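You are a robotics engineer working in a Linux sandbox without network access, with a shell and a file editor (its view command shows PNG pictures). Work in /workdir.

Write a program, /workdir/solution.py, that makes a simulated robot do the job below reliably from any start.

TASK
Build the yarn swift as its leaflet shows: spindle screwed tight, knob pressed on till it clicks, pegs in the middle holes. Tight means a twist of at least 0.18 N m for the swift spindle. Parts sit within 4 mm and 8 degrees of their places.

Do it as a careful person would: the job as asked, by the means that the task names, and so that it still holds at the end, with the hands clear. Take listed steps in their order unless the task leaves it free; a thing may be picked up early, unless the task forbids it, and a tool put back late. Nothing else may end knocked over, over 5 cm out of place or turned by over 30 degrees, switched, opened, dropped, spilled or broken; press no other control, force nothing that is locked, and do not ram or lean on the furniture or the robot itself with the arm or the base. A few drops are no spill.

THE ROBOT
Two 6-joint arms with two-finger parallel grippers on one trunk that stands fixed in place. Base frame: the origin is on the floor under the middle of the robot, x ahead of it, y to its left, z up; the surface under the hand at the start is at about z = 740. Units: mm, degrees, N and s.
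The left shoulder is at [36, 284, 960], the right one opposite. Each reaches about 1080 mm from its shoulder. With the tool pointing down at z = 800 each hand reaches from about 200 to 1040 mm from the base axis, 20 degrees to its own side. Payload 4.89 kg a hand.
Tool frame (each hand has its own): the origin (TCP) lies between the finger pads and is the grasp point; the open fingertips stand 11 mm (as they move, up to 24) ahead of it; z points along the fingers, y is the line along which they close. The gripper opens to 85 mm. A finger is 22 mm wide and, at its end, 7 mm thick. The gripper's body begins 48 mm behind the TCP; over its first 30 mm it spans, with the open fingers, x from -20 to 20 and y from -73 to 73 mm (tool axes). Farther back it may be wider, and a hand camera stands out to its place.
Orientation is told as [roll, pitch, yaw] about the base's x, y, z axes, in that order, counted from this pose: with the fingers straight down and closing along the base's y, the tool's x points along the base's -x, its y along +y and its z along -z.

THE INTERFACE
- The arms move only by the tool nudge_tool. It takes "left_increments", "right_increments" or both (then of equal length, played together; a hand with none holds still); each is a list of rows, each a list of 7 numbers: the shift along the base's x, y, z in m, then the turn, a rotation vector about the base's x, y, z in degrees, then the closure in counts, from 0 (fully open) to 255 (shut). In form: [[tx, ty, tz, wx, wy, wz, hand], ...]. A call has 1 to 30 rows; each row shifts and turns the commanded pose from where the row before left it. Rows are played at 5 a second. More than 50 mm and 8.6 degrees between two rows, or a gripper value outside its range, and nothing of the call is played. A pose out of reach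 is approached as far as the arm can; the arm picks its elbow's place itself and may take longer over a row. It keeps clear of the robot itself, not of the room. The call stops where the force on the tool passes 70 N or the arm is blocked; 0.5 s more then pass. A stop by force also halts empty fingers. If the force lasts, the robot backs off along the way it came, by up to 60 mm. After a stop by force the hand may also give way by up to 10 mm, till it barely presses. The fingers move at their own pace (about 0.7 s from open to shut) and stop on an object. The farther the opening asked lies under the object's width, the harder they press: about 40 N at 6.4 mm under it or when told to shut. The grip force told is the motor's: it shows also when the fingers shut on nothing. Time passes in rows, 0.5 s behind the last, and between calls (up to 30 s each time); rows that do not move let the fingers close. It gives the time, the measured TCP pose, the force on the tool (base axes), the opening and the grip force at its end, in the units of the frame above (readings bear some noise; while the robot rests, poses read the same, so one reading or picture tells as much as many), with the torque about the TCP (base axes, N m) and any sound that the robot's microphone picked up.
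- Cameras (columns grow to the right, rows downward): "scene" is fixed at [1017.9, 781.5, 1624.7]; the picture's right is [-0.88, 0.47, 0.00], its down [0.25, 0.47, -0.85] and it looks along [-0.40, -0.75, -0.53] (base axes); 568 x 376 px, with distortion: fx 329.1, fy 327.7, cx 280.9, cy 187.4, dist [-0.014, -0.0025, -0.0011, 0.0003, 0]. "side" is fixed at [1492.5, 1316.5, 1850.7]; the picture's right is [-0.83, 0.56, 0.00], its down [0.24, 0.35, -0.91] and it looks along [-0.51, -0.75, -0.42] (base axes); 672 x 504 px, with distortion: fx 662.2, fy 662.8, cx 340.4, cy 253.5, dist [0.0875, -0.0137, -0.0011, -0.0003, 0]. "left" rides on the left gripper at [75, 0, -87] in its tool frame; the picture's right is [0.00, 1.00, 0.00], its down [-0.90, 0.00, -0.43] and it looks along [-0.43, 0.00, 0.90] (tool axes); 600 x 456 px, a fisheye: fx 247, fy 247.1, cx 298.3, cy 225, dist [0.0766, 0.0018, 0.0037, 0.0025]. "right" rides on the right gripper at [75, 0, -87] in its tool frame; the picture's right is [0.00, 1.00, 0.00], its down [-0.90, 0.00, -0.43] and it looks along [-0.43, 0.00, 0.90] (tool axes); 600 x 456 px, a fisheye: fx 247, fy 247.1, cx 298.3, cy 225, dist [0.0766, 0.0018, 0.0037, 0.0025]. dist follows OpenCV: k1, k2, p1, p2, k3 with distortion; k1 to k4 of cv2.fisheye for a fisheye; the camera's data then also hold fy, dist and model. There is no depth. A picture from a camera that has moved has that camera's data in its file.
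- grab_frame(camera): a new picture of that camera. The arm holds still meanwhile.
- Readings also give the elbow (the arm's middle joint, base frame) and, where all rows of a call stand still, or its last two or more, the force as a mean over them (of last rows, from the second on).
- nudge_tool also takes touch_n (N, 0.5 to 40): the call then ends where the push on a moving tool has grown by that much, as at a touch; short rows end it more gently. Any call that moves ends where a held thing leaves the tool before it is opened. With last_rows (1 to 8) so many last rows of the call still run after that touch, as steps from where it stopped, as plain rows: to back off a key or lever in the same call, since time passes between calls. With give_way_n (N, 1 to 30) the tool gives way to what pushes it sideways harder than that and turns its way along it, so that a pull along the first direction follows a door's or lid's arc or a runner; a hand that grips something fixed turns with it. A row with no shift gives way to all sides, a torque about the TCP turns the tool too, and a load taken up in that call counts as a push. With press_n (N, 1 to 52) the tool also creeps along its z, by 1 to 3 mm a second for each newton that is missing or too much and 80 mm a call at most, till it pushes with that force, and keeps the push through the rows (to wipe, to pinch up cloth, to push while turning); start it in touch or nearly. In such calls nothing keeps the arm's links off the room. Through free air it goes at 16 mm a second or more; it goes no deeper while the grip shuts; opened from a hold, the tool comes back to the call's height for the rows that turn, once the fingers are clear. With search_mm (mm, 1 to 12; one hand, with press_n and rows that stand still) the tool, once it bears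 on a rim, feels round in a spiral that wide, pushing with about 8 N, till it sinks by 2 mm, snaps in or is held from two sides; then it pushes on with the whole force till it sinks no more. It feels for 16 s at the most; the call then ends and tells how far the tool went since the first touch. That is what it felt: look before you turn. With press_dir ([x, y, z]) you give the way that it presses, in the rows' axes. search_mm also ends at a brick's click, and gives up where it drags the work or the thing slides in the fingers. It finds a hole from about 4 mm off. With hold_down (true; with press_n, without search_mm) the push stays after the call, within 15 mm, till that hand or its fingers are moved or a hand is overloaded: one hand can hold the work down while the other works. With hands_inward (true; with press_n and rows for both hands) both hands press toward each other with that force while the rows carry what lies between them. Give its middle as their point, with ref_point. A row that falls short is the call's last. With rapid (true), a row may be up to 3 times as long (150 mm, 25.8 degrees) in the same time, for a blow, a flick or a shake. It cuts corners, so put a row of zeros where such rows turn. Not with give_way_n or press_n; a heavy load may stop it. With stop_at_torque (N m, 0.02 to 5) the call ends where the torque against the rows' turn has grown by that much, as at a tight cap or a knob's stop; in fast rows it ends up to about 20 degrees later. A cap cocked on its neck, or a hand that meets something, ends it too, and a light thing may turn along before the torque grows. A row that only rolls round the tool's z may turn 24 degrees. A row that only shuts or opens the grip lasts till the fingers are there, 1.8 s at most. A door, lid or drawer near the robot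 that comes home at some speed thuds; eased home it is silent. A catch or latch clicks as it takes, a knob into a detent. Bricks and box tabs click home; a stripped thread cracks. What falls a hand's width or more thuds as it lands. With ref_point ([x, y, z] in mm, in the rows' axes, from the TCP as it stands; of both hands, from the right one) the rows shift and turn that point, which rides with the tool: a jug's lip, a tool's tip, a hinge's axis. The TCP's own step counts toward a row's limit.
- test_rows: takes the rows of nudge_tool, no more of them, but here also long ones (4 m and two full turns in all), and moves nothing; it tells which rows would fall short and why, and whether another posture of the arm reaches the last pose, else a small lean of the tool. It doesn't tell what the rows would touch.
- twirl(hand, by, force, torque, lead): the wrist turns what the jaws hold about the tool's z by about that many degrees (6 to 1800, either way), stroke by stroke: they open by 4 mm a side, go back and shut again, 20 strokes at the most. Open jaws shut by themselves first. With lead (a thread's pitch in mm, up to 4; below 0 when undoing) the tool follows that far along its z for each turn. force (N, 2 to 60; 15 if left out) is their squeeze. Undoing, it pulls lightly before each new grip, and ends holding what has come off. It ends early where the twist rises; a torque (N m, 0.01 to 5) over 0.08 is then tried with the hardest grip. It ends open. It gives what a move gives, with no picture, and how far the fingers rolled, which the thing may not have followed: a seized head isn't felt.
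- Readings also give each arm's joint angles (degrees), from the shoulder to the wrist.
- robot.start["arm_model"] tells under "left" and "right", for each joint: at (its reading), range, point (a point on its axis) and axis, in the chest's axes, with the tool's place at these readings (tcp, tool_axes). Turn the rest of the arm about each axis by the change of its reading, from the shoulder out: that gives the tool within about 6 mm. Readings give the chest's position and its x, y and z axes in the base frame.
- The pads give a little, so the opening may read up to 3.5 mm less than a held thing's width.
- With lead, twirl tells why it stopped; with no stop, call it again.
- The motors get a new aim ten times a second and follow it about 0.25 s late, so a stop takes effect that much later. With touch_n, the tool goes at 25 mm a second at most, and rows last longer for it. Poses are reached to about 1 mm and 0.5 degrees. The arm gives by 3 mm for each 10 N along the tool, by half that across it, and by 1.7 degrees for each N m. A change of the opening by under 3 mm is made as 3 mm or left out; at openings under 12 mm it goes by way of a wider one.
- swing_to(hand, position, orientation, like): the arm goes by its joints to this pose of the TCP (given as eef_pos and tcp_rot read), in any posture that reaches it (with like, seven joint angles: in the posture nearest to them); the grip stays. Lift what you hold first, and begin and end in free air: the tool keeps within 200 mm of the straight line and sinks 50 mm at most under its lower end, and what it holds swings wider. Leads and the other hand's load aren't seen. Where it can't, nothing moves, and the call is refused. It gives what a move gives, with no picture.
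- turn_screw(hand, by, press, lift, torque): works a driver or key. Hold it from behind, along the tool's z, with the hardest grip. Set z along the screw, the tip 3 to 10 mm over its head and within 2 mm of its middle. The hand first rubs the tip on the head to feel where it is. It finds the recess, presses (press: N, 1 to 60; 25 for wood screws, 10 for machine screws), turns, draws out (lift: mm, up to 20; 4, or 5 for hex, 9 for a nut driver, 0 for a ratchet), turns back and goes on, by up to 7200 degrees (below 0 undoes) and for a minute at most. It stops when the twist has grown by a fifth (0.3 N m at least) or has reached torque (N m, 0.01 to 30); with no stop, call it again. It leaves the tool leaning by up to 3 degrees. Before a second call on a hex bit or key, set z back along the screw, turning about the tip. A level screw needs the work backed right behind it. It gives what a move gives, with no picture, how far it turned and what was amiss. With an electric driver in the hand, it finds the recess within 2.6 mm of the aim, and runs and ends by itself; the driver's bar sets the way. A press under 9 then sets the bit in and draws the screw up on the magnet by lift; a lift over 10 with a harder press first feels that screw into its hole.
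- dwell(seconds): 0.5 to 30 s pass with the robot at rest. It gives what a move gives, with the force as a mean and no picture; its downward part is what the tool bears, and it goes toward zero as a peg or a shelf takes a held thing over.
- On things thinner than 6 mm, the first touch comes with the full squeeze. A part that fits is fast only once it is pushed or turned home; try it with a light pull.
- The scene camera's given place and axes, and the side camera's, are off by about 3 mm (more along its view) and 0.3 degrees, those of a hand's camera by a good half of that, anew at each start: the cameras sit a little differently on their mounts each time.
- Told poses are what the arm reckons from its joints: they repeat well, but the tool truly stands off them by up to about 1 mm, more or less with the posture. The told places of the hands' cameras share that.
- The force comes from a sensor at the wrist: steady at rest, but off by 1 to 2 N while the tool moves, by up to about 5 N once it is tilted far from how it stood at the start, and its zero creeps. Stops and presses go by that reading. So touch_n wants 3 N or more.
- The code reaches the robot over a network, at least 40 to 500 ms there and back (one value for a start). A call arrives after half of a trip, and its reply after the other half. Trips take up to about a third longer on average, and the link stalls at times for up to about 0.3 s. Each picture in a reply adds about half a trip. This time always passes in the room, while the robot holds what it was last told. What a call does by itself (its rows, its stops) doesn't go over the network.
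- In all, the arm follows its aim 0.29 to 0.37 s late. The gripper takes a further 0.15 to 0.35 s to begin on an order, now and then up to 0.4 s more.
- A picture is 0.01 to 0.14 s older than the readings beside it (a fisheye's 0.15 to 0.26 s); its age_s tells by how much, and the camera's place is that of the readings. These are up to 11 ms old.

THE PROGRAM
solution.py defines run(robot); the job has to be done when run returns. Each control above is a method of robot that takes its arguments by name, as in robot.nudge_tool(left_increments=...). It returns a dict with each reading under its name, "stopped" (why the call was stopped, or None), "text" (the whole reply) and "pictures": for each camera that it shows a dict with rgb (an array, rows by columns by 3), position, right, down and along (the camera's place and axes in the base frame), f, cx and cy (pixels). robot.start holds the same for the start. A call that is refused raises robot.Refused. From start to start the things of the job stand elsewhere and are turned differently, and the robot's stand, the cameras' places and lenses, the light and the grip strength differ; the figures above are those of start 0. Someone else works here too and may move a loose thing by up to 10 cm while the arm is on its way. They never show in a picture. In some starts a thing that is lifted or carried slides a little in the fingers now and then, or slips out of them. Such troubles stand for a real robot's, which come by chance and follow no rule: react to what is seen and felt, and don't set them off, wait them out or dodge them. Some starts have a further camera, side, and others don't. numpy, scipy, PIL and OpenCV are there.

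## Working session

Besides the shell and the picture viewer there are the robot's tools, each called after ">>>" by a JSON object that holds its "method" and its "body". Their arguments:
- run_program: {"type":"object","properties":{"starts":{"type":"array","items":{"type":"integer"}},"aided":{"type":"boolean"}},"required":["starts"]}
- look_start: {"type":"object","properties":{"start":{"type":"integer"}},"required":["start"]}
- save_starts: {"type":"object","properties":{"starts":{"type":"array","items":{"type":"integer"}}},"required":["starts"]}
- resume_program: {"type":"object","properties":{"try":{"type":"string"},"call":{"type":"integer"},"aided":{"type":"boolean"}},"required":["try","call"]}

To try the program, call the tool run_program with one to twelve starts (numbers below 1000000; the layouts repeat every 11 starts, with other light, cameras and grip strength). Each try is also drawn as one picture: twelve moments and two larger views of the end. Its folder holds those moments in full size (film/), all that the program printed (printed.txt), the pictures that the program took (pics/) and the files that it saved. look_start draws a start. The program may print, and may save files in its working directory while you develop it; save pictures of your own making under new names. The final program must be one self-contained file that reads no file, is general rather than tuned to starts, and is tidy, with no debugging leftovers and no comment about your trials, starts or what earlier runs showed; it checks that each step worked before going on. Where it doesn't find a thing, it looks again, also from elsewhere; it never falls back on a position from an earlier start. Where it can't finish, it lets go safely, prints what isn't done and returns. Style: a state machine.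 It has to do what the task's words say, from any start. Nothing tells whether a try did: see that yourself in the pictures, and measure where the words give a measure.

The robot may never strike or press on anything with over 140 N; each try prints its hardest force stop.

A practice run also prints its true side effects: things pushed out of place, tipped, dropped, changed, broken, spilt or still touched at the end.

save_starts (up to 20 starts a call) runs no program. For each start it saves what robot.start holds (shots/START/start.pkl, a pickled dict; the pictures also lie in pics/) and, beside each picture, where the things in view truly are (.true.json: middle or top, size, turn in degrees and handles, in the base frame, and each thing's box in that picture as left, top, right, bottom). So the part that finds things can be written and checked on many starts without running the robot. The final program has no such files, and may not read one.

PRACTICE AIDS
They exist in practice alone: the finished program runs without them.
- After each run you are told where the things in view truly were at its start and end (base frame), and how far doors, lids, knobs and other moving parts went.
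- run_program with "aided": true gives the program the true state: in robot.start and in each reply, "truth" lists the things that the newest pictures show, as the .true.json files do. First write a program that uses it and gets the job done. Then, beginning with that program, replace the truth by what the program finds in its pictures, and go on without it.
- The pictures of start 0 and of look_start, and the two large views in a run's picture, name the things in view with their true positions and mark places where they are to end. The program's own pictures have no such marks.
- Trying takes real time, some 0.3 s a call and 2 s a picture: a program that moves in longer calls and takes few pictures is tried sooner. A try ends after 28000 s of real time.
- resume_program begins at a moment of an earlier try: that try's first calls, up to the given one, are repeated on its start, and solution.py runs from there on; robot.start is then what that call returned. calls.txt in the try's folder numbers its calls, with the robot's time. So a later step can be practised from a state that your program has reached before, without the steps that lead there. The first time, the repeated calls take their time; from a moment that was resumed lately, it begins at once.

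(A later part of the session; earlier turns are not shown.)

```bash
cd /workdir && wc -l src/*.py dev/*.py && cat src/p1.py
```

```text
   330 src/p1.py
   312 src/p2.py
   224 src/p3.py
   407 src/p4.py
   464 src/p5.py
    33 dev/base.py
     5 dev/build.py
    37 dev/cam.py
    38 dev/col.py
   112 dev/dbg.py
    49 dev/dims.py
    18 dev/dims2.py
    86 dev/dry.py
    31 dev/e1.py
    35 dev/e2.py
    24 dev/e3.py
    34 dev/e4.py
     7 dev/e5.py
    20 dev/e6.py
     7 dev/ed.py
  1737 dev/full.py
    24 dev/lay.py
   111 dev/m0.py
    14 dev/mont.py
   349 dev/old_solution.py
    38 dev/rv.py
    18 dev/sm.py
    24 dev/t1.py
    23 dev/t2.py
   218 dev/v0.py
  4829 total
"""Build the yarn swift in the order of its leaflet.

Lengths are in mm, angles in degrees, forces in N; poses are in the robot's base frame unless said otherwise.
The left hand does the work and its camera does the seeing; the right arm is parked out of the way.
"""
import collections
import itertools
import math

import cv2
import numpy as np
from scipy.spatial import cKDTree
from scipy.spatial.transform import Rotation

TABLE = 740.0
UP = np.array([0.0, 0.0, 1.0])


# ---------------------------------------------------------------- geometry

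def vec(*values):
    return np.array(values, float)


def norm(v):
    return np.linalg.norm(v, axis=-1)


def unit(v):
    return v / np.maximum(norm(v), 1e-9)[..., None]


def wrap(angle, period=360.0):
    return (angle + period / 2) % period - period / 2


def turn(rotvec):
    return Rotation.from_rotvec(np.radians(rotvec)).as_matrix()


def turn_of(R):
    return np.degrees(Rotation.from_matrix(R).as_rotvec())


def about_z(angle):
    c, s = math.cos(math.radians(angle)), math.sin(math.radians(angle))
    return np.array([[c, -s, 0], [s, c, 0], [0, 0, 1]])


def heading(v):
    return math.degrees(math.atan2(v[1], v[0]))


def towards(angle):
    return about_z(angle)[:, 0]


def tilt(v):
    """Angle between a unit vector and straight up."""
    return math.degrees(math.acos(np.clip(v[2], -1, 1)))


def stood_up(R):
    """Axes turned the shortest way until their z points up."""
    return turn(unit(np.cross(R[:, 2], UP)) * tilt(R[:, 2])) @ R


class Pose:
    def __init__(self, p=(0, 0, 0), R=np.eye(3)):
        self.p, self.R = np.array(p, float), np.array(R, float)

    def __matmul__(self, other):
        return Pose(self.p + self.R @ other.p, self.R @ other.R)

    def inv(self):
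        return Pose(-self.R.T @ self.p, self.R.T)

    def out(self, X):
        return np.asarray(X, float) @ self.R.T + self.p

    def into(self, X):
        return (np.asarray(X, float) - self.p) @ self.R

    def moved(self, shift):
        return Pose(self.p + shift, self.R)

    def raised(self, height):
        return self.moved(height * UP)

    def spun(self, angle, centre=None):
        """This pose turned about the vertical through a point (its own origin if none is given)."""
        centre, R = self.p if centre is None else centre, about_z(angle)
        return Pose(centre + R @ (self.p - centre), R @ self.R)

    @property
    def yaw(self):
        return heading(self.R[:, 0])


def apart(a, b):
    """The distance and the angle between two poses, added up."""
    return norm(a.p - b.p) + norm(turn_of(a.R @ b.R.T))


UPRIGHT, FLIPPED, ON_SIDE = np.eye(3), turn([180, 0, 0]), turn([0, 90, 0])


# ---------------------------------------------------------------- shapes
# Each shape has points on its skin, points in its core, the edges seen from an eye point (places and tangents),
# a distance function and a test for which points it hides from an eye point. All are in the shape's own frame.

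def ring(x, y, z, radius, count):
    a = (np.arange(count) + 0.5) * 2 * np.pi / count
    c, s = np.cos(a), np.sin(a)
    return np.c_[x + radius * c, y + radius * s, np.full(count, z)], np.c_[-s, c, np.zeros(count)]


def line(a, b, step, trim=1.5):
    a, b = vec(*a), vec(*b)
    length = norm(b - a)
    count = max(1, int((length - 2 * trim) / step))
    t = (trim + (np.arange(count) + 0.5) * (length - 2 * trim) / count) / length
    return a + t[:, None] * (b - a), np.tile((b - a) / length, (count, 1))


def join(pairs):
    return tuple(np.concatenate(column) for column in zip(*pairs))


def lattice(lo, hi, step):
    axes = [np.linspace(a, b, math.ceil((b - a) / step) + 1) for a, b in zip(lo, hi)]
    return np.stack(np.meshgrid(*axes, indexing='ij'), -1).reshape(-1, 3)


def box_distance(excess):
    return norm(np.maximum(excess, 0)) + np.minimum(excess.max(-1), 0)


class Boxes:
    def __init__(self, boxes):
        self.boxes = [(np.minimum(a, b), np.maximum(a, b)) for a, b in np.array(boxes, float)]
        self.corners = np.array([c for box in self.boxes for c in itertools.product(*zip(*box))])
        self.radius = norm(self.corners).max()

    def distance(self, X):
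        return np.min([box_distance(np.maximum(lo - X, X - hi)) for lo, hi in self.boxes], 0)

    def hides(self, X, eye, grow):
        sight = np.where(np.abs(eye - X) < 1e-9, 1e-9, eye - X)
        hidden = np.zeros(len(X), bool)
        for lo, hi in self.boxes:
            a, b = (lo - grow - X) / sight, (hi + grow - X) / sight
            hidden |= np.maximum(np.minimum(a, b).max(1), 0) < np.minimum(np.maximum(a, b).min(1), 1)
        return hidden


class Bar(Boxes):
    """A bar along x with holes along z and, if asked, a notch in its upper half."""

    def __init__(self, length, width, height, notch=0.0, holes=(), bore=0.0):
        l, w, h, n = length / 2, width / 2, height / 2, notch / 2
        self.half = vec(l, w, h)
        super().__init__([((-l, -w, -h), (-n, w, h)), ((n, -w, -h), (l, w, h)), ((-l, -w, -h), (l, w, 0))]
                         if notch else [(-self.half, self.half)])
        top = [(l - 1, h), (n, h), (n, 0), (-n, 0), (-n, h), (1 - l, h)] if notch else [(l, h), (-l, h)]
        side = [(-l, -h), (l, -h)] + top
        pieces = []
        for (x0, z0), (x1, z1) in zip(side, side[1:] + side[:1]):
            pieces += [line((x0, y, z0), (x1, y, z1), 5) for y in (-w, w)] + [line((x0, -w, z0), (x0, w, z0), w / 8)]
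        pieces += [ring(x, 0, z, bore, 16) for x in holes for z in (-h, 0 if abs(x) < n else h)]
        self.creases = join(pieces)
        points = np.concatenate([lattice(lo, hi, 9) for lo, hi in self.boxes])
        self.skin = points[self.distance(points) > -0.1]
        self.core = lattice((6 - l, 6 - w, 0), (l - 6, w - 6, 0), w * 0.6)

    def edges(self, eye):
        return self.creases


class Leaflet(Boxes):
    """A card that leans back from the front edge of its foot; its origin is the middle of that edge."""
    STANCE = turn([-28, 0, 0])

    def __init__(self, width, height, depth):
        w = width / 2
        super().__init__([((-w, 0, 0), (w, 1, height))])
        rim = [(-w, 0, 0), (w, 0, 0), (w, 0, height), (-w, 0, height)]
        self.creases = join([line(a, b, 8) for a, b in zip(rim, rim[1:] + rim[:1])])
        foot = lattice((-w, -4, 1), (w, depth - 4, 1), 12) @ self.STANCE
        self.skin = np.r_[lattice((-w, 0, 0), (w, 0, height), 12), foot]
        self.core = lattice((10 - w, 0, 10), (w - 10, 0, height - 10), 20)

    def edges(self, eye):
        return self.creases


class Turned:
    """A part turned about z, given by its (radius, z) profile from the bottom up and the bore at its ends."""

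    def __init__(self, profile, bore=0.0):
        self.profile = np.array(profile, float)
        self.radius = norm(self.profile).max()
        self.normals = unit(np.diff(self.profile, axis=0))[:, ::-1] * (1, -1)
        self.spans = [(a[1], b[1], a[0], b[0]) for a, b in zip(self.profile, self.profile[1:]) if b[1] > a[1]]
        self.mouths = [ring(0, 0, z, bore, 24) for z in self.profile[[0, -1], 1] if bore]
        levels = [(z, r0 + (r1 - r0) * (z - z0) / (z1 - z0)) for z0, z1, r0, r1 in self.spans
                  for z in np.linspace(z0, z1, math.ceil((z1 - z0) / 6) + 1)]
        self.skin = np.concatenate([ring(0, 0, z, r, 4 + int(r))[0] for z, r in levels])
        self.core = np.concatenate([ring(0, 0, 0.93 * z, 0.6 * r + 0.5 * bore, int(r * r / 12) + 1)[0] for z, r in levels])

    def distance(self, X):
        rho, z = norm(X[:, :2]), X[:, 2]
        return np.min([box_distance(np.c_[rho - max(r0, r1), np.maximum(z0 - z, z - z1)])
                       for z0, z1, r0, r1 in self.spans], 0)

    def edges(self, eye):
        pieces = list(self.mouths)
        for (r, z), n0, n1 in zip(self.profile[1:], self.normals, self.normals[1:]):
            if n0[0] * n1[1] - n0[1] * n1[0] > 0:
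                X, T = ring(0, 0, z, r, max(16, int(3.2 * r)))
                sight = np.c_[X[:, :2] @ eye[:2] / r - r, np.full(len(X), eye[2] - z)]
                keep = ((sight @ n0) * (sight @ n1) < 0) | ((sight @ n0 > 0) & (n0 @ n1 < 0.3))
                pieces.append((X[keep], T[keep]))
        for (r0, z0), (r1, z1), n in zip(self.profile, self.profile[1:], self.normals):
            if n[0] < 0.1 or math.hypot(r1 - r0, z1 - z0) < 3.5:
                continue
            graze = (r0 - n[1] / n[0] * (eye[2] - z0)) / max(norm(eye[:2]), 1e-6)
            for side in (-1, 1) if abs(graze) < 1 else ():
                way = towards(heading(eye) + side * math.degrees(math.acos(graze)))
                pieces.append(line(r0 * way + z0 * UP, r1 * way + z1 * UP, 2, 0.7))
        return join(pieces)

    def hides(self, X, eye, grow):
        sight = eye - X
        rise = np.where(np.abs(sight[:, 2]) < 1e-9, 1e-9, sight[:, 2])
        nearest = -(X[:, :2] * sight[:, :2]).sum(1) / np.maximum((sight[:, :2] ** 2).sum(1), 1e-9)
        hidden = np.zeros(len(X), bool)
        for z0, z1, r0, r1 in self.spans:
            a, b = (z0 - grow - X[:, 2]) / rise, (z1 + grow - X[:, 2]) / rise
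            t0, t1 = np.maximum(np.minimum(a, b), 0), np.minimum(np.maximum(a, b), 1)
            rho = norm(X[:, :2] + np.clip(nearest, t0, t1)[:, None] * sight[:, :2])
            hidden |= (t0 < t1) & (rho < (min(r0, r1) if grow < 0 else max(r0, r1)) + grow)
        return hidden


class Group:
    """Several things taken as one rigid shape."""

    def __init__(self, things, origin):
        self.members = [(t.shape, origin.inv() @ t.pose) for t in things]
        self.radius = max(norm(pose.p) + shape.radius for shape, pose in self.members)
        self.core = np.concatenate([pose.out(shape.core) for shape, pose in self.members])

    def edges(self, eye):
        seen = [(shape.edges(pose.into(eye)), pose) for shape, pose in self.members]
        return join([(pose.out(X), T @ pose.R.T) for (X, T), pose in seen])

    def hides(self, X, eye, grow):
        return np.any([shape.hides(pose.into(X), pose.into(eye), grow) for shape, pose in self.members], 0)


# ---------------------------------------------------------------- the things of the job

class Kind:
    """A kind of thing: its shape, its colours, the attitudes it rests in (the usual one first) and how it is held.

    width: between the jaws; hold: where along its axis it is held; depth: how far the fingertips reach past that.
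    """

    def __init__(self, name, shape, colours, rests, width=0.0, hold=0.0, depth=0.0):
        self.name, self.shape, self.colours, self.rests = name, shape, colours, rests
        self.width, self.hold, self.depth = width, hold, depth
        self.round = isinstance(shape, Turned)


class Thing:
    def __init__(self, kind, pose, shape=None):
        self.kind, self.pose, self.shape = kind, pose, shape or kind.shape

    @property
    def skin(self):
        return self.pose.out(self.shape.skin)

    @property
    def as_usual(self):
        """1 if the thing has its usual side up, -1 if it has that side down."""
        return self.pose.R[2] @ self.kind.rests[0][2]

    def distance(self, X):
        return self.shape.distance(self.pose.into(X))


FOOT = Bar(240, 32, 20, 33.6, [0], 4.3)
ARM = Bar(280, 28, 16, 29.2, [-120, -90, -60, 0, 60, 90, 120], 5.2)
LOWER_FOOT = Kind('lower foot', FOOT, ['dark wood'], [UPRIGHT], 32, 0, 7)
UPPER_FOOT = Kind('upper foot', FOOT, ['dark wood'], [FLIPPED], 32, 0, 7)
LOWER_ARM = Kind('lower arm', ARM, ['light wood'], [UPRIGHT], 28, 0, 5.5)
UPPER_ARM = Kind('upper arm', ARM, ['light wood'], [FLIPPED], 28, 0, 5.5)
SPINDLE = Kind('spindle', Turned([(0, -23.5), (3.4, -23.5), (3.85, -22), (3.85, -7.9), (14.6, -7.9), (14.6, 7.9),
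                                  (4.9, 7.9), (4.9, 33.4), (3.85, 33.4), (3.85, 42.7), (0, 42.7)]),
               ['brass', 'grey'], [ON_SIDE, ON_SIDE.T], 29.3, 0, 6)
WASHER = Kind('washer', Turned([(0, -4), (16, -4), (16, 4), (0, 4)], 5.6), ['grey'], [UPRIGHT, ON_SIDE], 32, 0, 2.2)
KNOB = Kind('knob', Turned([(0, -10), (13, -10), (13, 3), (11.75, 7), (8, 9), (0, 10)]),
            ['red'], [UPRIGHT, FLIPPED, ON_SIDE, ON_SIDE.T], 25.6, -3, 4)
PEG = Kind('peg', Turned([(0, -15), (5, -15), (5, 0), (9, 0), (9, 4), (6, 4), (6, 58), (4, 60), (0, 60)]),
           ['light wood'], [ON_SIDE, ON_SIDE.T, UPRIGHT], 12, 46, 12)
ROLLER = Kind('roller', Turned([(0, -22.5), (14.7, -22.5), (14.7, -17.5), (11.4, -16.3), (11.4, 16.3), (14.7, 17.5),
                                (14.7, 22.5), (0, 22.5)], 7), ['blue'], [UPRIGHT, ON_SIDE], 29.6, 20, 15)
BLOCK = Kind('peg block', Bar(230, 44, 26), ['light wood', 'dark wood'], [UPRIGHT])
LEAFLET = Kind('leaflet', Leaflet(420, 300, 193), ['grey'], [Leaflet.STANCE, about_z(180) @ Leaflet.STANCE])
SWIFT = Kind('swift', None, ['dark wood', 'light wood', 'brass', 'grey', 'red', 'blue'], [UPRIGHT])
BLOCK_HOLES = [Pose([x, 0, 13]) for x in (-92, -45, 0, 45, 92)]
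HOLE_FLOOR = TABLE + 11  # where the tip of a peg is while it stands in the block

STEPS = [LOWER_FOOT, UPPER_FOOT, SPINDLE, WASHER, LOWER_ARM, UPPER_ARM, KNOB] + [PEG] * 4 + [ROLLER] * 4
SPINNING = (LOWER_ARM, UPPER_ARM, PEG, ROLLER)

# Where a part goes: on which parts, over which points of them, at what height, and how far it slides into place.
Seat = collections.namedtuple('Seat', 'hosts points z lead')
SEATS = {
    UPPER_FOOT: Seat([LOWER_FOOT], [(0, 0, 0)], TABLE + 10, 20),
    SPINDLE: Seat([UPPER_FOOT], [(0, 0, 0)], TABLE + 34, 10),
    WASHER: Seat([SPINDLE], [(0, 0, 38)], TABLE + 40, 35),
    LOWER_ARM: Seat([SPINDLE], [(0, 0, 38)], TABLE + 52, 27),
    UPPER_ARM: Seat([LOWER_ARM], [(0, 0, 0)], TABLE + 52, 19),
    KNOB: Seat([SPINDLE], [(0, 0, 38)], TABLE + 73.3, 8),
    PEG: Seat([LOWER_ARM, UPPER_ARM], [(-90, 0, 0), (90, 0, 0)], TABLE + 60, 15),
    ROLLER: Seat([PEG], [(0, 0, 56)], TABLE + 86.5, 57),
}
SCREWED_HOME = TABLE + 28
```

```bash
cd /workdir && cat src/p2.py
```

```text
# ---------------------------------------------------------------- seeing

# Middle and spread of each colour as (log red/green, log blue/green, log green), counted from the table's colour.
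COLOURS = {
    'table': ((0, 0, -0.1), (0.045, 0.06, 0.5)),
    'blue': ((-0.17, 0.57, -0.7), (0.12, 0.18, 0.6)),
    'red': ((1.05, 0.14, -0.8), (0.25, 0.1, 0.6)),
    'grey': ((0.14, 0.15, 0.1), (0.06, 0.08, 0.5)),
    'brass': ((0.38, -0.62, -0.4), (0.09, 0.16, 0.45)),
    'light wood': ((0.4, -0.27, -0.15), (0.06, 0.08, 0.35)),
    'dark wood': ((0.44, -0.08, -0.6), (0.08, 0.08, 0.32)),
    'black': ((0.23, 0.05, -1.55), (0.1, 0.1, 0.28)),
}
TABLE_HUE = vec(-0.12, -0.34)
OPPONENT = np.array([[0.3, 1.3, 0], [0.5, -1.3, -0.9], [0.2, 0, 0.9]], np.float32)


def sample(image, uv):
    return cv2.remap(image, uv[..., 0].astype(np.float32), uv[..., 1].astype(np.float32), cv2.INTER_LINEAR,
                     borderMode=cv2.BORDER_REPLICATE)


def colour_shares(rgb):
    """For each colour, how likely each pixel is to show it. The table in the picture serves as the white balance."""
    logs = np.log(cv2.GaussianBlur(rgb, (0, 0), 0.6) + 8)
    tone = np.dstack([logs[..., 0] - logs[..., 1], logs[..., 2] - logs[..., 1], logs[..., 1]])
    pixels, table = tone[::3, ::3].reshape(-1, 3), np.r_[TABLE_HUE, 4.9]
    for radius in (0.14, 0.1, 0.07, 0.07):
        near = pixels[norm(pixels[:, :2] - table[:2]) < radius]
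        if len(near) > 200:
            table = np.median(near, 0)
    odds = {name: np.exp(-0.5 * (((tone - table - middle) / spread) ** 2).sum(2)).astype(np.float32)
            for name, (middle, spread) in COLOURS.items()}
    total = sum(odds.values()) + 0.002
    return {name: value / total for name, value in odds.items()}


class View:
    """A picture of the hand's fisheye camera. The mount corrects its told place; the blinds are the gripper's parts."""

    def __init__(self, picture, mount, blinds):
        axes = np.array([picture['right'], picture['down'], picture['along']], float).T
        self.told = Pose(picture['position'], Rotation.from_matrix(axes).as_matrix())
        self.camera = self.told @ mount
        self.focal, self.centre = vec(picture['f'], picture['fy']), vec(picture['cx'], picture['cy'])
        self.bend = np.r_[picture['dist'][3::-1], 1.0]
        rgb = cv2.GaussianBlur(np.asarray(picture['rgb'], np.float32), (0, 0), 0.6)
        self.contrast, self.shares = rgb @ OPPONENT, colour_shares(rgb)
        rows, columns = np.indices(rgb.shape[:2])
        usable = (norm((np.dstack([columns, rows]) - self.centre) / self.focal) < 1.18).astype(np.uint8)
        for X in blinds:
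            cv2.fillConvexPoly(usable, cv2.convexHull(np.rint(self.project(X)).astype(np.int32)), 0)
        self.usable = cv2.erode(usable, np.ones((5, 5))) > 0
        self.usable[:3] = self.usable[-3:] = self.usable[:, :3] = self.usable[:, -3:] = False

    def project(self, X):
        d = self.camera.into(X)
        off_axis = np.maximum(norm(d[..., :2]), 1e-9)
        angle = np.arctan2(off_axis, d[..., 2])
        return self.centre + self.focal * d[..., :2] * (angle * np.polyval(self.bend, angle ** 2) / off_axis)[..., None]

    def pixels(self, X, others=()):
        """Where points lie in the picture, and which of them are in plain sight."""
        uv = self.project(X)
        height, width = self.usable.shape
        seen = self.usable[np.clip(uv[:, 1], 0, height - 1).astype(int), np.clip(uv[:, 0], 0, width - 1).astype(int)]
        for other in others:
            sight, offset = unit(X - self.camera.p), other.pose.p - self.camera.p
            behind = seen & (offset @ offset - (sight @ offset) ** 2 < (other.shape.radius + 2) ** 2)
            if behind.any():
                seen[behind] = ~other.shape.hides(other.pose.into(X[behind]), other.pose.into(self.camera.p), 1.0)
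        return uv, seen

    def share(self, colours, uv):
        height, width = self.usable.shape
        at = np.clip(uv[:, 1] + 0.5, 0, height - 1).astype(int), np.clip(uv[:, 0] + 0.5, 0, width - 1).astype(int)
        return sum(self.shares[colour][at] for colour in colours)

    def edges(self, thing, others, reach):
        """Match a thing's predicted edges with the nearest ones in the picture, up to `reach` pixels away.

        Gives the edge points, the pixels by which each moves across its edge for a mm along x, y and z,
        the pixels to the edge found, and that edge's strength.
        """
        eye = thing.pose.into(self.camera.p)
        X, T = thing.shape.edges(eye)
        front = ~thing.shape.hides(X, eye, -0.15)
        X, T = thing.pose.out(X[front]), T[front] @ thing.pose.R.T
        uv, seen = self.pixels(X, others)
        X, T, uv = X[seen], T[seen], uv[seen]
        if not len(X):
            return X, X, np.zeros(0), np.zeros(0)
        along = unit(self.project(X + 0.1 * T) - uv)
        across = along[:, ::-1] * (-1, 1)
        gain = np.stack([((self.project(X + 0.05 * e) - uv) * across).sum(1) / 0.05 for e in np.eye(3)], 1)
        steps = np.arange(-math.ceil(reach) - 1.5, math.ceil(reach) + 1.6, 0.5)
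        grid = uv[:, None] + steps[:, None] * across[:, None]
        profile = sum(sample(self.contrast, grid + k * along[:, None]) for k in (-1, 0, 1)) / 3
        slope = norm(profile[:, 2:] - profile[:, :-2])
        strength = (slope / ((profile[:, 2:, 0] + profile[:, :-2, 0]) / 2 + 25))[:, 1:-1]
        a, b, c = slope[:, :-2], slope[:, 1:-1], slope[:, 2:]
        offset = np.clip(steps[2:-2] + 0.25 * (a - c) / np.minimum(a - 2 * b + c, -1e-6), -50, 50)
        merit = (b >= a) * (b > c) * np.minimum(strength, 0.3) * np.exp(-0.5 * (offset / (0.6 * reach + 0.3)) ** 2)
        best = np.arange(len(X)), merit.argmax(1)
        found = merit[best] > 0
        return X, gain, found * offset[best], found * np.clip((strength[best] - 0.025) / 0.1, 0, 1)


WIDE, COARSE, FINE = (12, 9, 7, 5, 3, 2, 1.5, 1.5), (7, 5, 3, 2, 1.5, 1.5), (3, 2, 1.5, 1.5)


def spread(shift, turning, axes=np.eye(3)):
    """The weight matrix of a guess that may be off by so many mm along, and degrees about, the given axes."""
    both = np.kron(np.eye(2), axes)
    return both @ np.diag(np.r_[shift, turning] ** -2.0) @ both.T


def fit(views, guesses, others=(), reaches=COARSE, mount=None):
    """Move things, given as (thing, spread), until their edges match the views.

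    With a spread for the mount, the camera's place on the hand is fitted as well.
    """
    things, size = [thing for thing, _ in guesses], 6 * len(guesses) + 6
    prior = np.zeros((size, size))
    for i, weights in enumerate([w for _, w in guesses] + [np.eye(6) * 1e10 if mount is None else mount]):
        prior[6 * i:6 * i + 6, 6 * i:6 * i + 6] = weights
    moved = np.zeros(size)
    for reach in reaches:
        matches = []
        for view, (i, thing) in itertools.product(views, enumerate(things)):
            X, gain, offset, strength = view.edges(thing, [t for t in (*things, *others) if t is not thing], reach)
            J = np.zeros((len(X), size))
            J[:, 6 * i:6 * i + 6] = np.c_[gain, np.radians(np.cross(X - thing.pose.p, gain))]
            J[:, -6:] = -np.c_[gain @ view.camera.R, np.radians(np.cross(X - view.camera.p, gain)) @ view.camera.R]
            matches.append((J, offset, strength))
        J, offset, strength = join(matches)
        step = np.zeros(size)
        for scale in (reach / 2, reach / 3, reach / 4):
            weighted = J.T * strength / (4 * scale ** 2 + 4 * (offset - J @ step) ** 2)
            step = np.linalg.solve(weighted @ J + prior, weighted @ offset - prior @ moved)
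        moved += step
        for thing, change in zip(things, step.reshape(-1, 6)):
            thing.pose = Pose(thing.pose.p + change[:3], turn(change[3:]) @ thing.pose.R)
        for view in views if mount is not None else ():
            view.camera = view.camera @ Pose(step[-6:-3], turn(step[-3:]))


class Evidence:
    """How well the views bear out that a thing is where it is thought to be.

    shown: how much of it is in sight, counted in whole views; colour, bare: the parts of that which show its
    colours and the table's; edges: the part of its edges that is found, along the direction where that is least;
    votes: edge points found less edge points missed.
    """

    def __init__(self, views, thing, others=()):
        others = [t for t in others if t is not thing]
        core = thing.pose.out(thing.shape.core)
        colour, bare = join([(view.share(thing.kind.colours, uv[seen]), view.share(['table'], uv[seen]))
                             for view in views for uv, seen in [view.pixels(core, others)]])
        _, gain, offset, strength = join([view.edges(thing, others, 2) for view in views])
        found, way = (np.abs(offset) < 1.1) & (strength > 0.15), unit(gain[:, :2])
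        self.shown = len(colour) / len(core)
        self.colour, self.bare = colour.sum() / max(len(colour), 1), bare.sum() / max(len(bare), 1)
        self.edges = np.linalg.eigvals(np.linalg.solve(way.T @ way + np.eye(2), way[found].T @ way[found])).real.min()
        self.votes = 2 * found.sum() - len(found)
        self.good = self.colour > 0.2 and self.bare < 0.2 and self.edges > (0.25 if self.votes > len(found) / 2 else 0.4)


class Map:
    """The table seen from above, put together from several views."""
    CELL, CORNER, SIZE = 2.0, vec(200, -660), (510, 560)
    XY = CORNER + CELL * np.moveaxis(np.indices(SIZE), 0, -1)

    def __init__(self, views, area=None, screens=()):
        self.views, self.screens, self.sights = views, list(screens), {}
        self.area = np.ones(self.SIZE, bool) if area is None else area
        self.near = cv2.dilate(self.area.astype(np.uint8), np.ones((31, 31))) > 0

    @classmethod
    def cells(cls, X):
        cells = np.rint((X[..., :2] - cls.CORNER) / cls.CELL).astype(int)
        return np.clip(cells[..., 0], 0, cls.SIZE[0] - 1), np.clip(cells[..., 1], 0, cls.SIZE[1] - 1)

    @classmethod
    def spacing(cls, *point_sets):
        """Each cell's distance from the nearest of some points."""
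        empty = np.ones(cls.SIZE, np.uint8)
        for X in point_sets:
            empty[cls.cells(X)] = 0
        return np.minimum(cls.CELL * cv2.distanceTransform(empty, cv2.DIST_L2, cv2.DIST_MASK_PRECISE), 1000)

    def shares(self, colours, z):
        """For each view, the share of some colours in each cell at a height, and whether it shows that cell."""
        z = round(z / 4) * 4
        if z not in self.sights:
            X = np.c_[self.XY[self.near], np.full(self.near.sum(), z)]
            self.sights[z] = [(uv.astype(np.float32), seen) for view in self.views
                              for uv, seen in [view.pixels(X, self.screens)]]
        shares, shown = (np.zeros((len(self.views), *self.SIZE), np.float32) for _ in range(2))
        shares[:, self.near] = [view.share(colours, uv) * seen for view, (uv, seen) in zip(self.views, self.sights[z])]
        shown[:, self.near] = [seen for _, seen in self.sights[z]]
        return shares, shown

    def layer(self, colours, z):
        shares, shown = self.shares(colours, z)
        return shares.sum(0) / np.maximum(shown.sum(0), 1)

    def table_top(self):
        """The cells that lie on the table: the convex hull of the largest patch of its colour."""
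        bare = (self.layer(['table'], TABLE) > 0.45).astype(np.uint8)
        count, labels, stats, _ = cv2.connectedComponentsWithStats(cv2.morphologyEx(bare, cv2.MORPH_OPEN, np.ones((7, 7))))
        top = np.zeros(self.SIZE, np.uint8)
        if count > 1:
            patch = cv2.findNonZero((labels == 1 + stats[1:, cv2.CC_STAT_AREA].argmax()).astype(np.uint8))
            cv2.fillConvexPoly(top, cv2.convexHull(patch), 1)
        return top > 0

    def covered(self):
        """1 in the cells that some view shows but none shows bare."""
        shares, shown = self.shares(['table'], TABLE)
        return ((shown.max(0) > 0) & (shares.max(0) < 0.2)).astype(np.uint8)

    def clutter(self, height):
        """Points that stand for whatever covers the table besides the screens, taken to be of some height."""
        cells = cv2.morphologyEx(self.covered() * self.area, cv2.MORPH_OPEN, np.ones((7, 7)))[::4, ::4] > 0
        X = np.c_[self.XY[::4, ::4][cells], np.full(cells.sum(), TABLE)]
        for thing in self.screens if len(X) else ():
            X = X[cKDTree(thing.skin[:, :2]).query(X[:, :2])[0] > 12]
        return np.concatenate([X + z * UP for z in range(15, height, 40)])

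    def candidates(self, kind, rest, level, known, count):
        """The likeliest poses of a thing that rests in some attitude at some level, by its colour and footprint."""
        skin = kind.shape.skin @ rest.T
        low = skin[skin[:, 2] < skin[:, 2].min() + (10 if kind is LEAFLET else 100)]
        middle = (low.max(0) + low.min(0)) / 2
        origin = vec(-middle[0], -middle[1], level - skin[:, 2].min())
        z = origin[2] + middle[2]
        layer = self.covered().astype(np.float32) if kind is LEAFLET else self.layer(kind.colours, z)
        half = int((norm(low - middle).max() + 14) / self.CELL)
        best, best_yaw = np.full(self.SIZE, -1, np.float32), np.zeros(self.SIZE)
        for yaw in [0] if kind.round and abs(rest[2, 2]) > 0.9 else np.arange(0, 180, 12 if kind.round else 3):
            cells = np.rint(((low - middle) @ about_z(yaw).T)[:, :2] / self.CELL).astype(np.int32) + half
            inside = np.zeros((2 * half + 1,) * 2, np.uint8)
            if kind.round:
                inside[cells[:, 0], cells[:, 1]] = 1
                inside = cv2.morphologyEx(inside, cv2.MORPH_CLOSE, np.ones((7, 7)))
            else:
                cv2.fillConvexPoly(inside, cv2.convexHull(cells[:, ::-1].copy()), 1)
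            around = cv2.dilate(inside, np.ones((11, 11))) - cv2.dilate(inside, np.ones((3, 3)))
            score = cv2.filter2D(layer, -1, (inside / inside.sum() - around / around.sum()).astype(np.float32))
            best_yaw[score > best] = yaw
            best = np.maximum(best, score)
        peaks = (best == cv2.dilate(best, np.ones((15, 15)))) & (best > 0.2) & self.area
        X, yaws, scores = np.c_[self.XY[peaks], np.full(peaks.sum(), z)], best_yaw[peaks], best[peaks]
        free = np.all([thing.distance(X) > 2 for thing in known] + [scores > 0], 0)
        order = [i for i in np.argsort(-scores) if free[i]][:count]
        return [Pose([*X[i, :2], 0], about_z(yaws[i])) @ Pose(origin, rest) for i in order]


def resting(thing, slack=5.0):
    """How a thing at rest may differ from its guessed pose: on the table it stays level unless it can rock."""
    axis = thing.pose.R[:, 2]
    if thing.kind.round and 20 < tilt(axis) < 160:
        return spread((slack, slack, 2), (0.01, 8, 2 * slack), about_z(heading(axis)))
    if not thing.kind.round and abs(thing.pose.R[2, 0]) > 0.035:
        return spread((slack, slack, 4), (4, 4, slack))
    if thing.kind is LEAFLET or thing.pose.p[2] < TABLE + 28:
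        return spread((slack, slack, 0.3), (0.01, 0.01, 0.01 if thing.kind.round else slack))
    return spread((slack, slack, 1), (1, 1, 0.01 if thing.kind.round else slack))


def overlap(a, b):
    if {a.kind, b.kind} == {PEG, BLOCK} or norm(a.pose.p - b.pose.p) > a.shape.radius + b.shape.radius:
        return False
    return min(a.distance(b.pose.out(b.shape.core)).min(), b.distance(a.pose.out(a.shape.core)).min()) < -1


def pick_out(views, guesses, wanted, known):
    """Fit guessed things to the views and keep the best borne out, as many of each kind as are wanted."""
    ranked, found, wanted = [], [], list(wanted)
    for thing in guesses:
        if not any(overlap(thing, other) for other in known):
            weight = 1 if abs(thing.pose.R[2, 2] - thing.kind.rests[0][2, 2]) < 0.005 else 0.6 if thing.kind.round else 0.85
            fit(views, [(thing, resting(thing))], known, WIDE if thing.kind is LEAFLET else COARSE)
            evidence = Evidence(views, thing, known)
            if evidence.good and evidence.colour > 0.45 and evidence.shown > 0.5 and evidence.votes > 0:
                ranked.append((evidence.votes * weight, thing))
    for _, thing in sorted(ranked, key=lambda pair: -pair[0]):
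        if thing.kind in wanted and not any(overlap(thing, other) for other in known + found):
            wanted.remove(thing.kind)
            found.append(thing)
    return found


def tumbles(bar):
    """The ways in which a bar may lie after a fall: on any face, and level or propped up by something."""
    for roll, pitch in itertools.product((0, 90, 180, 270), (0, 7, -7, 15, -15)):
        tumbled = Thing(bar.kind, bar.pose @ Pose(R=turn([0, pitch, 0]) @ turn([roll, 0, 0])))
        tumbled.pose = tumbled.pose.raised(bar.skin[:, 2].min() - tumbled.skin[:, 2].min())
        yield tumbled


def search(plan, wanted, known, level=TABLE, upset=False):
    """Find things of the wanted kinds that rest at some level. Bars lie as usual unless they may have been upset."""
    guesses = [Thing(kind, pose) for kind in dict.fromkeys(wanted) for rest in kind.rests
               for pose in plan.candidates(kind, rest, level, known, wanted.count(kind) + 2)]
    if upset:
        guesses = [thing for guess in guesses for thing in ([guess] if guess.kind.round else tumbles(guess))]
    return pick_out(plan.views, guesses, wanted, known)
```

```bash
cd /workdir && cat src/p3.py
```

```text
# ---------------------------------------------------------------- the arm

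DOWN = np.diag([-1.0, 1.0, -1.0])
SHOULDER = vec(60, 420, 960)  # where the left arm's first two axes meet
CAMERA = vec(75, 0, -87)  # in the tool's frame
OPEN = 85.3


class Setback(Exception):
    """A step did not work. The job may go on after a new look."""


def tool(yaw, lean=(0, 0)):
    """The tool's axes: pointing down, turned by a yaw, then leaning its tip so many degrees along x and y."""
    return turn([lean[1], -lean[0], 0]) @ about_z(yaw) @ DOWN


def yaw_and_lean(R):
    lean = unit(R[:2, 2]) * tilt(-R[:, 2])
    return heading((turn([-lean[1], lean[0], 0]) @ R @ DOWN)[:, 0]), lean


def outward(p):
    return unit((p - SHOULDER) * (1, 1, 0))


def fingertip(gap):
    """How far the fingertips stand ahead of the TCP."""
    return float(np.interp(gap, [18.5, 28.3, 38.4, 52.5, 68.5, OPEN], [24.5, 23.9, 23, 21, 17, 11.1]))


def pads(gap, tip):
    return Boxes([((-11, side * gap / 2, tip - 40), (11, side * (gap / 2 + 7.5), tip)) for side in (-1, 1)])


def gripper_body(gap, tip):
    knuckles = [((-20, side * gap / 2, tip - 62), (20, side * (gap / 2 + 31), tip - 34)) for side in (-1, 1)]
    return Boxes(knuckles + [((-20, -68, -95), (20, 68, -50)), ((-40, -44, -145), (40, 44, -66)),
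                             ((38, -25, -125), (98, 25, -74))])


def blinds(gap):
    """Clouds of points on the pads, the fingers' links and the palm, which hide things from the hand's camera."""
    near, tip = gap / 2, fingertip(gap)
    pad, palm = lattice((-11, near, tip - 40), (11, near + 7.5, tip), 12), lattice((-40, 0, -100), (40, 40, -64), 12)
    links = np.r_[lattice((-20, near, tip - 62), (20, near + 28, tip - 38), 12), lattice((-20, 20, -100), (20, 70, -66), 12)]
    return [X * (1, side, 1) for X in (pad, palm, links) for side in (-1, 1)]


class Posture:
    """The left arm at a tool pose: its reach to spare, its first and last joint angles, and its outer links."""

    def __init__(self, pose):
        x, z = pose.R[:, 0], pose.R[:, 2]
        wrist = pose.p - 242 * z - SHOULDER
        self.swing = -heading(wrist) - math.degrees(math.asin(min(1, 134 / norm(wrist[:2]))))
        ahead, aside = towards(-self.swing), towards(90 - self.swing)
        link = unit(np.cross(z, aside))
        self.roll = heading([-link @ x, np.cross(link, x) @ z])
        out, up = (wrist - 100 * link) @ ahead, (wrist - 100 * link)[2]
        span = math.hypot(out, up)
        self.spare = 817 - span if abs(self.roll) < 168 and abs(z @ aside) < 0.87 else -100
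        rise = math.atan2(up, out) + math.acos(np.clip((span ** 2 + 425 ** 2 - 392 ** 2) / (850 * span), -1, 1))
        elbow = SHOULDER + 425 * (math.cos(rise) * ahead + math.sin(rise) * UP)
        wrist, knee = SHOULDER + wrist, SHOULDER + wrist - 100 * link
        self.links = [(pose.p - 160 * z, wrist - 15 * z, 46), (wrist, knee - 15 * link, 46),
                      (knee, knee + 140 * aside, 46), (knee + 127 * aside, elbow, 52)]


def path(start, goal, step=45.0, turning=8.0):
    """Poses from one pose to another; the tool turns the way round that its last joint allows."""
    (yaw0, lean0), (yaw1, lean1) = yaw_and_lean(start.R), yaw_and_lean(goal.R)
    a, b = Posture(start), Posture(goal)
    rough = (b.roll - b.swing) - (a.roll - a.swing)
    yaw = rough + wrap(yaw1 - yaw0 - rough)
    count = max(1, math.ceil(norm(goal.p - start.p) / step), math.ceil((abs(yaw) + norm(lean1 - lean0)) / turning))
    return [Pose(start.p + t * (goal.p - start.p), tool(yaw0 + t * yaw, lean0 + t * (lean1 - lean0)))
            for t in np.arange(1, count + 1) / count]


class Hand:
    def __init__(self, robot, name):
        self.robot, self.name, self.reply = robot, name, robot.start
        self.aim, self.closure, self.mount, self.sounds = self.pose, 0.0, Pose(), []

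    def read(self, key):
        return self.reply[f'{self.name}_{key}']

    @property
    def pose(self):
        return Pose(self.read('eef_pos'), Rotation.from_euler('xyz', self.read('tcp_rot'), degrees=True).as_matrix() @ DOWN)

    @property
    def gap(self):
        return self.read('finger_gap')

    def play(self, poses, **options):
        """Send the tool through poses. Gives the reason if it was stopped on the way."""
        for first in range(0, len(poses), 30):
            chunk = poses[first:first + 30]
            rows = [[*map(float, np.r_[(b.p - a.p) / 1000, turn_of(b.R @ a.R.T)]), self.closure]
                    for a, b in zip([self.aim] + chunk, chunk)]
            try:
                self.reply = self.robot.nudge_tool(**{f'{self.name}_increments': rows}, **options)
            except self.robot.Refused as refusal:
                raise Setback(f'a move was refused: {refusal}') from refusal
            self.sounds += [text for text in self.reply['text'].splitlines() if text.startswith('heard')]
            stopped, self.aim = self.reply['stopped'], chunk[-1]
            if stopped or 'press_n' in options or norm(self.pose.p - self.aim.p) > 1.8:
                self.aim = self.pose
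            if stopped:
                return stopped
        return None

    def go(self, *stops, step=45.0):
        """Move through free air, pausing at each corner."""
        poses = []
        for start, goal in zip((self.aim, *stops), stops):
            poses += poses[-1:] + path(start, goal, step)
        stopped = self.play(poses)
        if not stopped and norm(self.pose.p - stops[-1].p) > 4:
            stopped = self.play(path(self.aim, stops[-1], step))
        if stopped or norm(self.pose.p - stops[-1].p) > 4:
            raise Setback(f'the hand did not get there: {stopped or "out of reach"}')

    def settle(self, goal):
        """Go to a pose nearby and trim away what the arm leaves undone."""
        self.go(goal, step=20)
        for _ in range(3):
            shift, turning = goal.p - self.pose.p, turn_of(goal.R @ self.pose.R.T)
            if np.abs(shift).max() < 0.55 and np.abs(turning).max() < 0.35:
                break
            shift, turning = shift - np.clip(shift, -0.2, 0.2), turning - np.clip(turning, -0.15, 0.15)
            self.aim = Pose(goal.p - shift, turn(-turning) @ goal.R)
            self.go(goal)

    def feel_down(self, z, touch=5, step=4):
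        """Lower the TCP to a height, or until it touches something."""
        return self.play(path(self.aim, self.aim.raised(z - self.aim.p[2]), step), touch_n=touch)

    def press(self, force, poses=(), **options):
        return self.play(list(poses) or [self.aim] * 3, press_n=force, press_dir=[0, 0, -1], **options)

    def open_to(self, gap):
        self.closure = float(np.clip(255 * (1 - gap / OPEN), 0, 255))
        self.play([self.aim] * 2)

    def holds(self, width):
        return self.closure == 255 and abs(self.gap - width) < 3.6

    def look(self):
        self.play([self.aim])
        picture = self.robot.grab_frame(camera=self.name)['pictures'][self.name]
        return View(picture, self.mount, [self.pose.out(X) for X in blinds(self.gap)])


class Space:
    """Tells how much room the arm has among things."""
    PLENTY = 14.0

    def __init__(self, things, clutter):
        self.points = np.concatenate([thing.skin for thing in things] + [clutter])
        self.margins = np.concatenate([np.full(len(thing.shape.skin), 9.0 * (thing.kind is LEAFLET)) for thing in things]
                                      + [np.full(len(clutter), 6.0)])

    def clearance(self, shape, pose):
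        near = norm(self.points - pose.p) < shape.radius + 30
        return (shape.distance(pose.into(self.points[near])) - self.margins[near]).min(initial=30)

    def room(self, pose, width, spare=0.0):
        """Clearance beyond what is needed, with the jaws opened by `spare` more than `width`; below 0 it won't do."""
        posture = Posture(pose)
        fingers, body = (shape(width + spare, fingertip(width)) for shape in (pads, gripper_body))
        if posture.spare < 4 or pose.out(fingers.corners)[:, 2].min() < TABLE + 1 \
                or pose.out(body.corners)[:, 2].min() < TABLE + 5:
            return -1.0
        room = min(self.clearance(fingers, pose) - 1, self.clearance(body, pose) - 3, self.PLENTY)
        for a, b, radius in posture.links if room > 0 else ():
            high = self.points[:, 2] > min(a[2], b[2]) - radius - 35
            X = self.points[high] - a
            along = np.clip(X @ (b - a) / norm(b - a) ** 2, 0, 1)
            room = min(room, (norm(X - along[:, None] * (b - a)) - self.margins[high]).min(initial=999) - radius - 8,
                       min(a[2], b[2]) - radius - TABLE - 10)
        return room

    def access(self, pose, width, spare, rise):
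        """The least room on the way straight down to a pose."""
        room = self.PLENTY
        for height in (0, rise / 2, rise):
            room = min(room, self.room(pose.raised(height), width, spare)) if room > 0 else room
        return room

    def route(self, start, goal, gap, load=None, floor=0.0):
        """Stops that lead up from the start, across at the lowest clear height, and down to the goal.

        The load is a thing in the tool's frame.
        """
        def climb(pose, z):
            top = over = pose.raised(max(0, z - pose.p[2]))
            for _ in range(40):
                top = top.raised(-8) if Posture(top).spare < 4 and top.p[2] > pose.p[2] + 8 else top
                over = over.moved(-10 * outward(over.p)) if Posture(over).spare < 12 else over
                if Posture(top).spare >= 4 and Posture(over).spare >= 12:
                    break
            return [top] if top is over else [top, over]

        def clear(pose, margin):
            if load is not None:
                carried = pose @ load.pose
                if min(self.clearance(load.shape, carried), carried.out(load.shape.skin)[:, 2].min() - TABLE) < margin + 6:
                    return False
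            return self.room(pose, gap) > margin

        lowest = max(floor, min(start.p[2], goal.p[2]))
        for margin, z in itertools.product((10, 2), np.arange(lowest, max(1130, lowest + 1), 15)):
            up, down = climb(start, z), climb(goal, z)[::-1]
            if clear(up[-1], margin) and clear(down[0], margin):
                for via in ([], [Pose(up[-1].p, down[0].R)], [Pose(down[0].p, up[-1].R)]):
                    stops = up + via + down
                    if all(clear(pose, margin) for a, b in zip(stops, stops[1:]) for pose in path(a, b, 18)):
                        return [b for a, b in zip([start] + stops, stops + [goal]) if apart(a, b) > 0.5] or [goal]
        raise Setback('there is no clear way for the hand')
```

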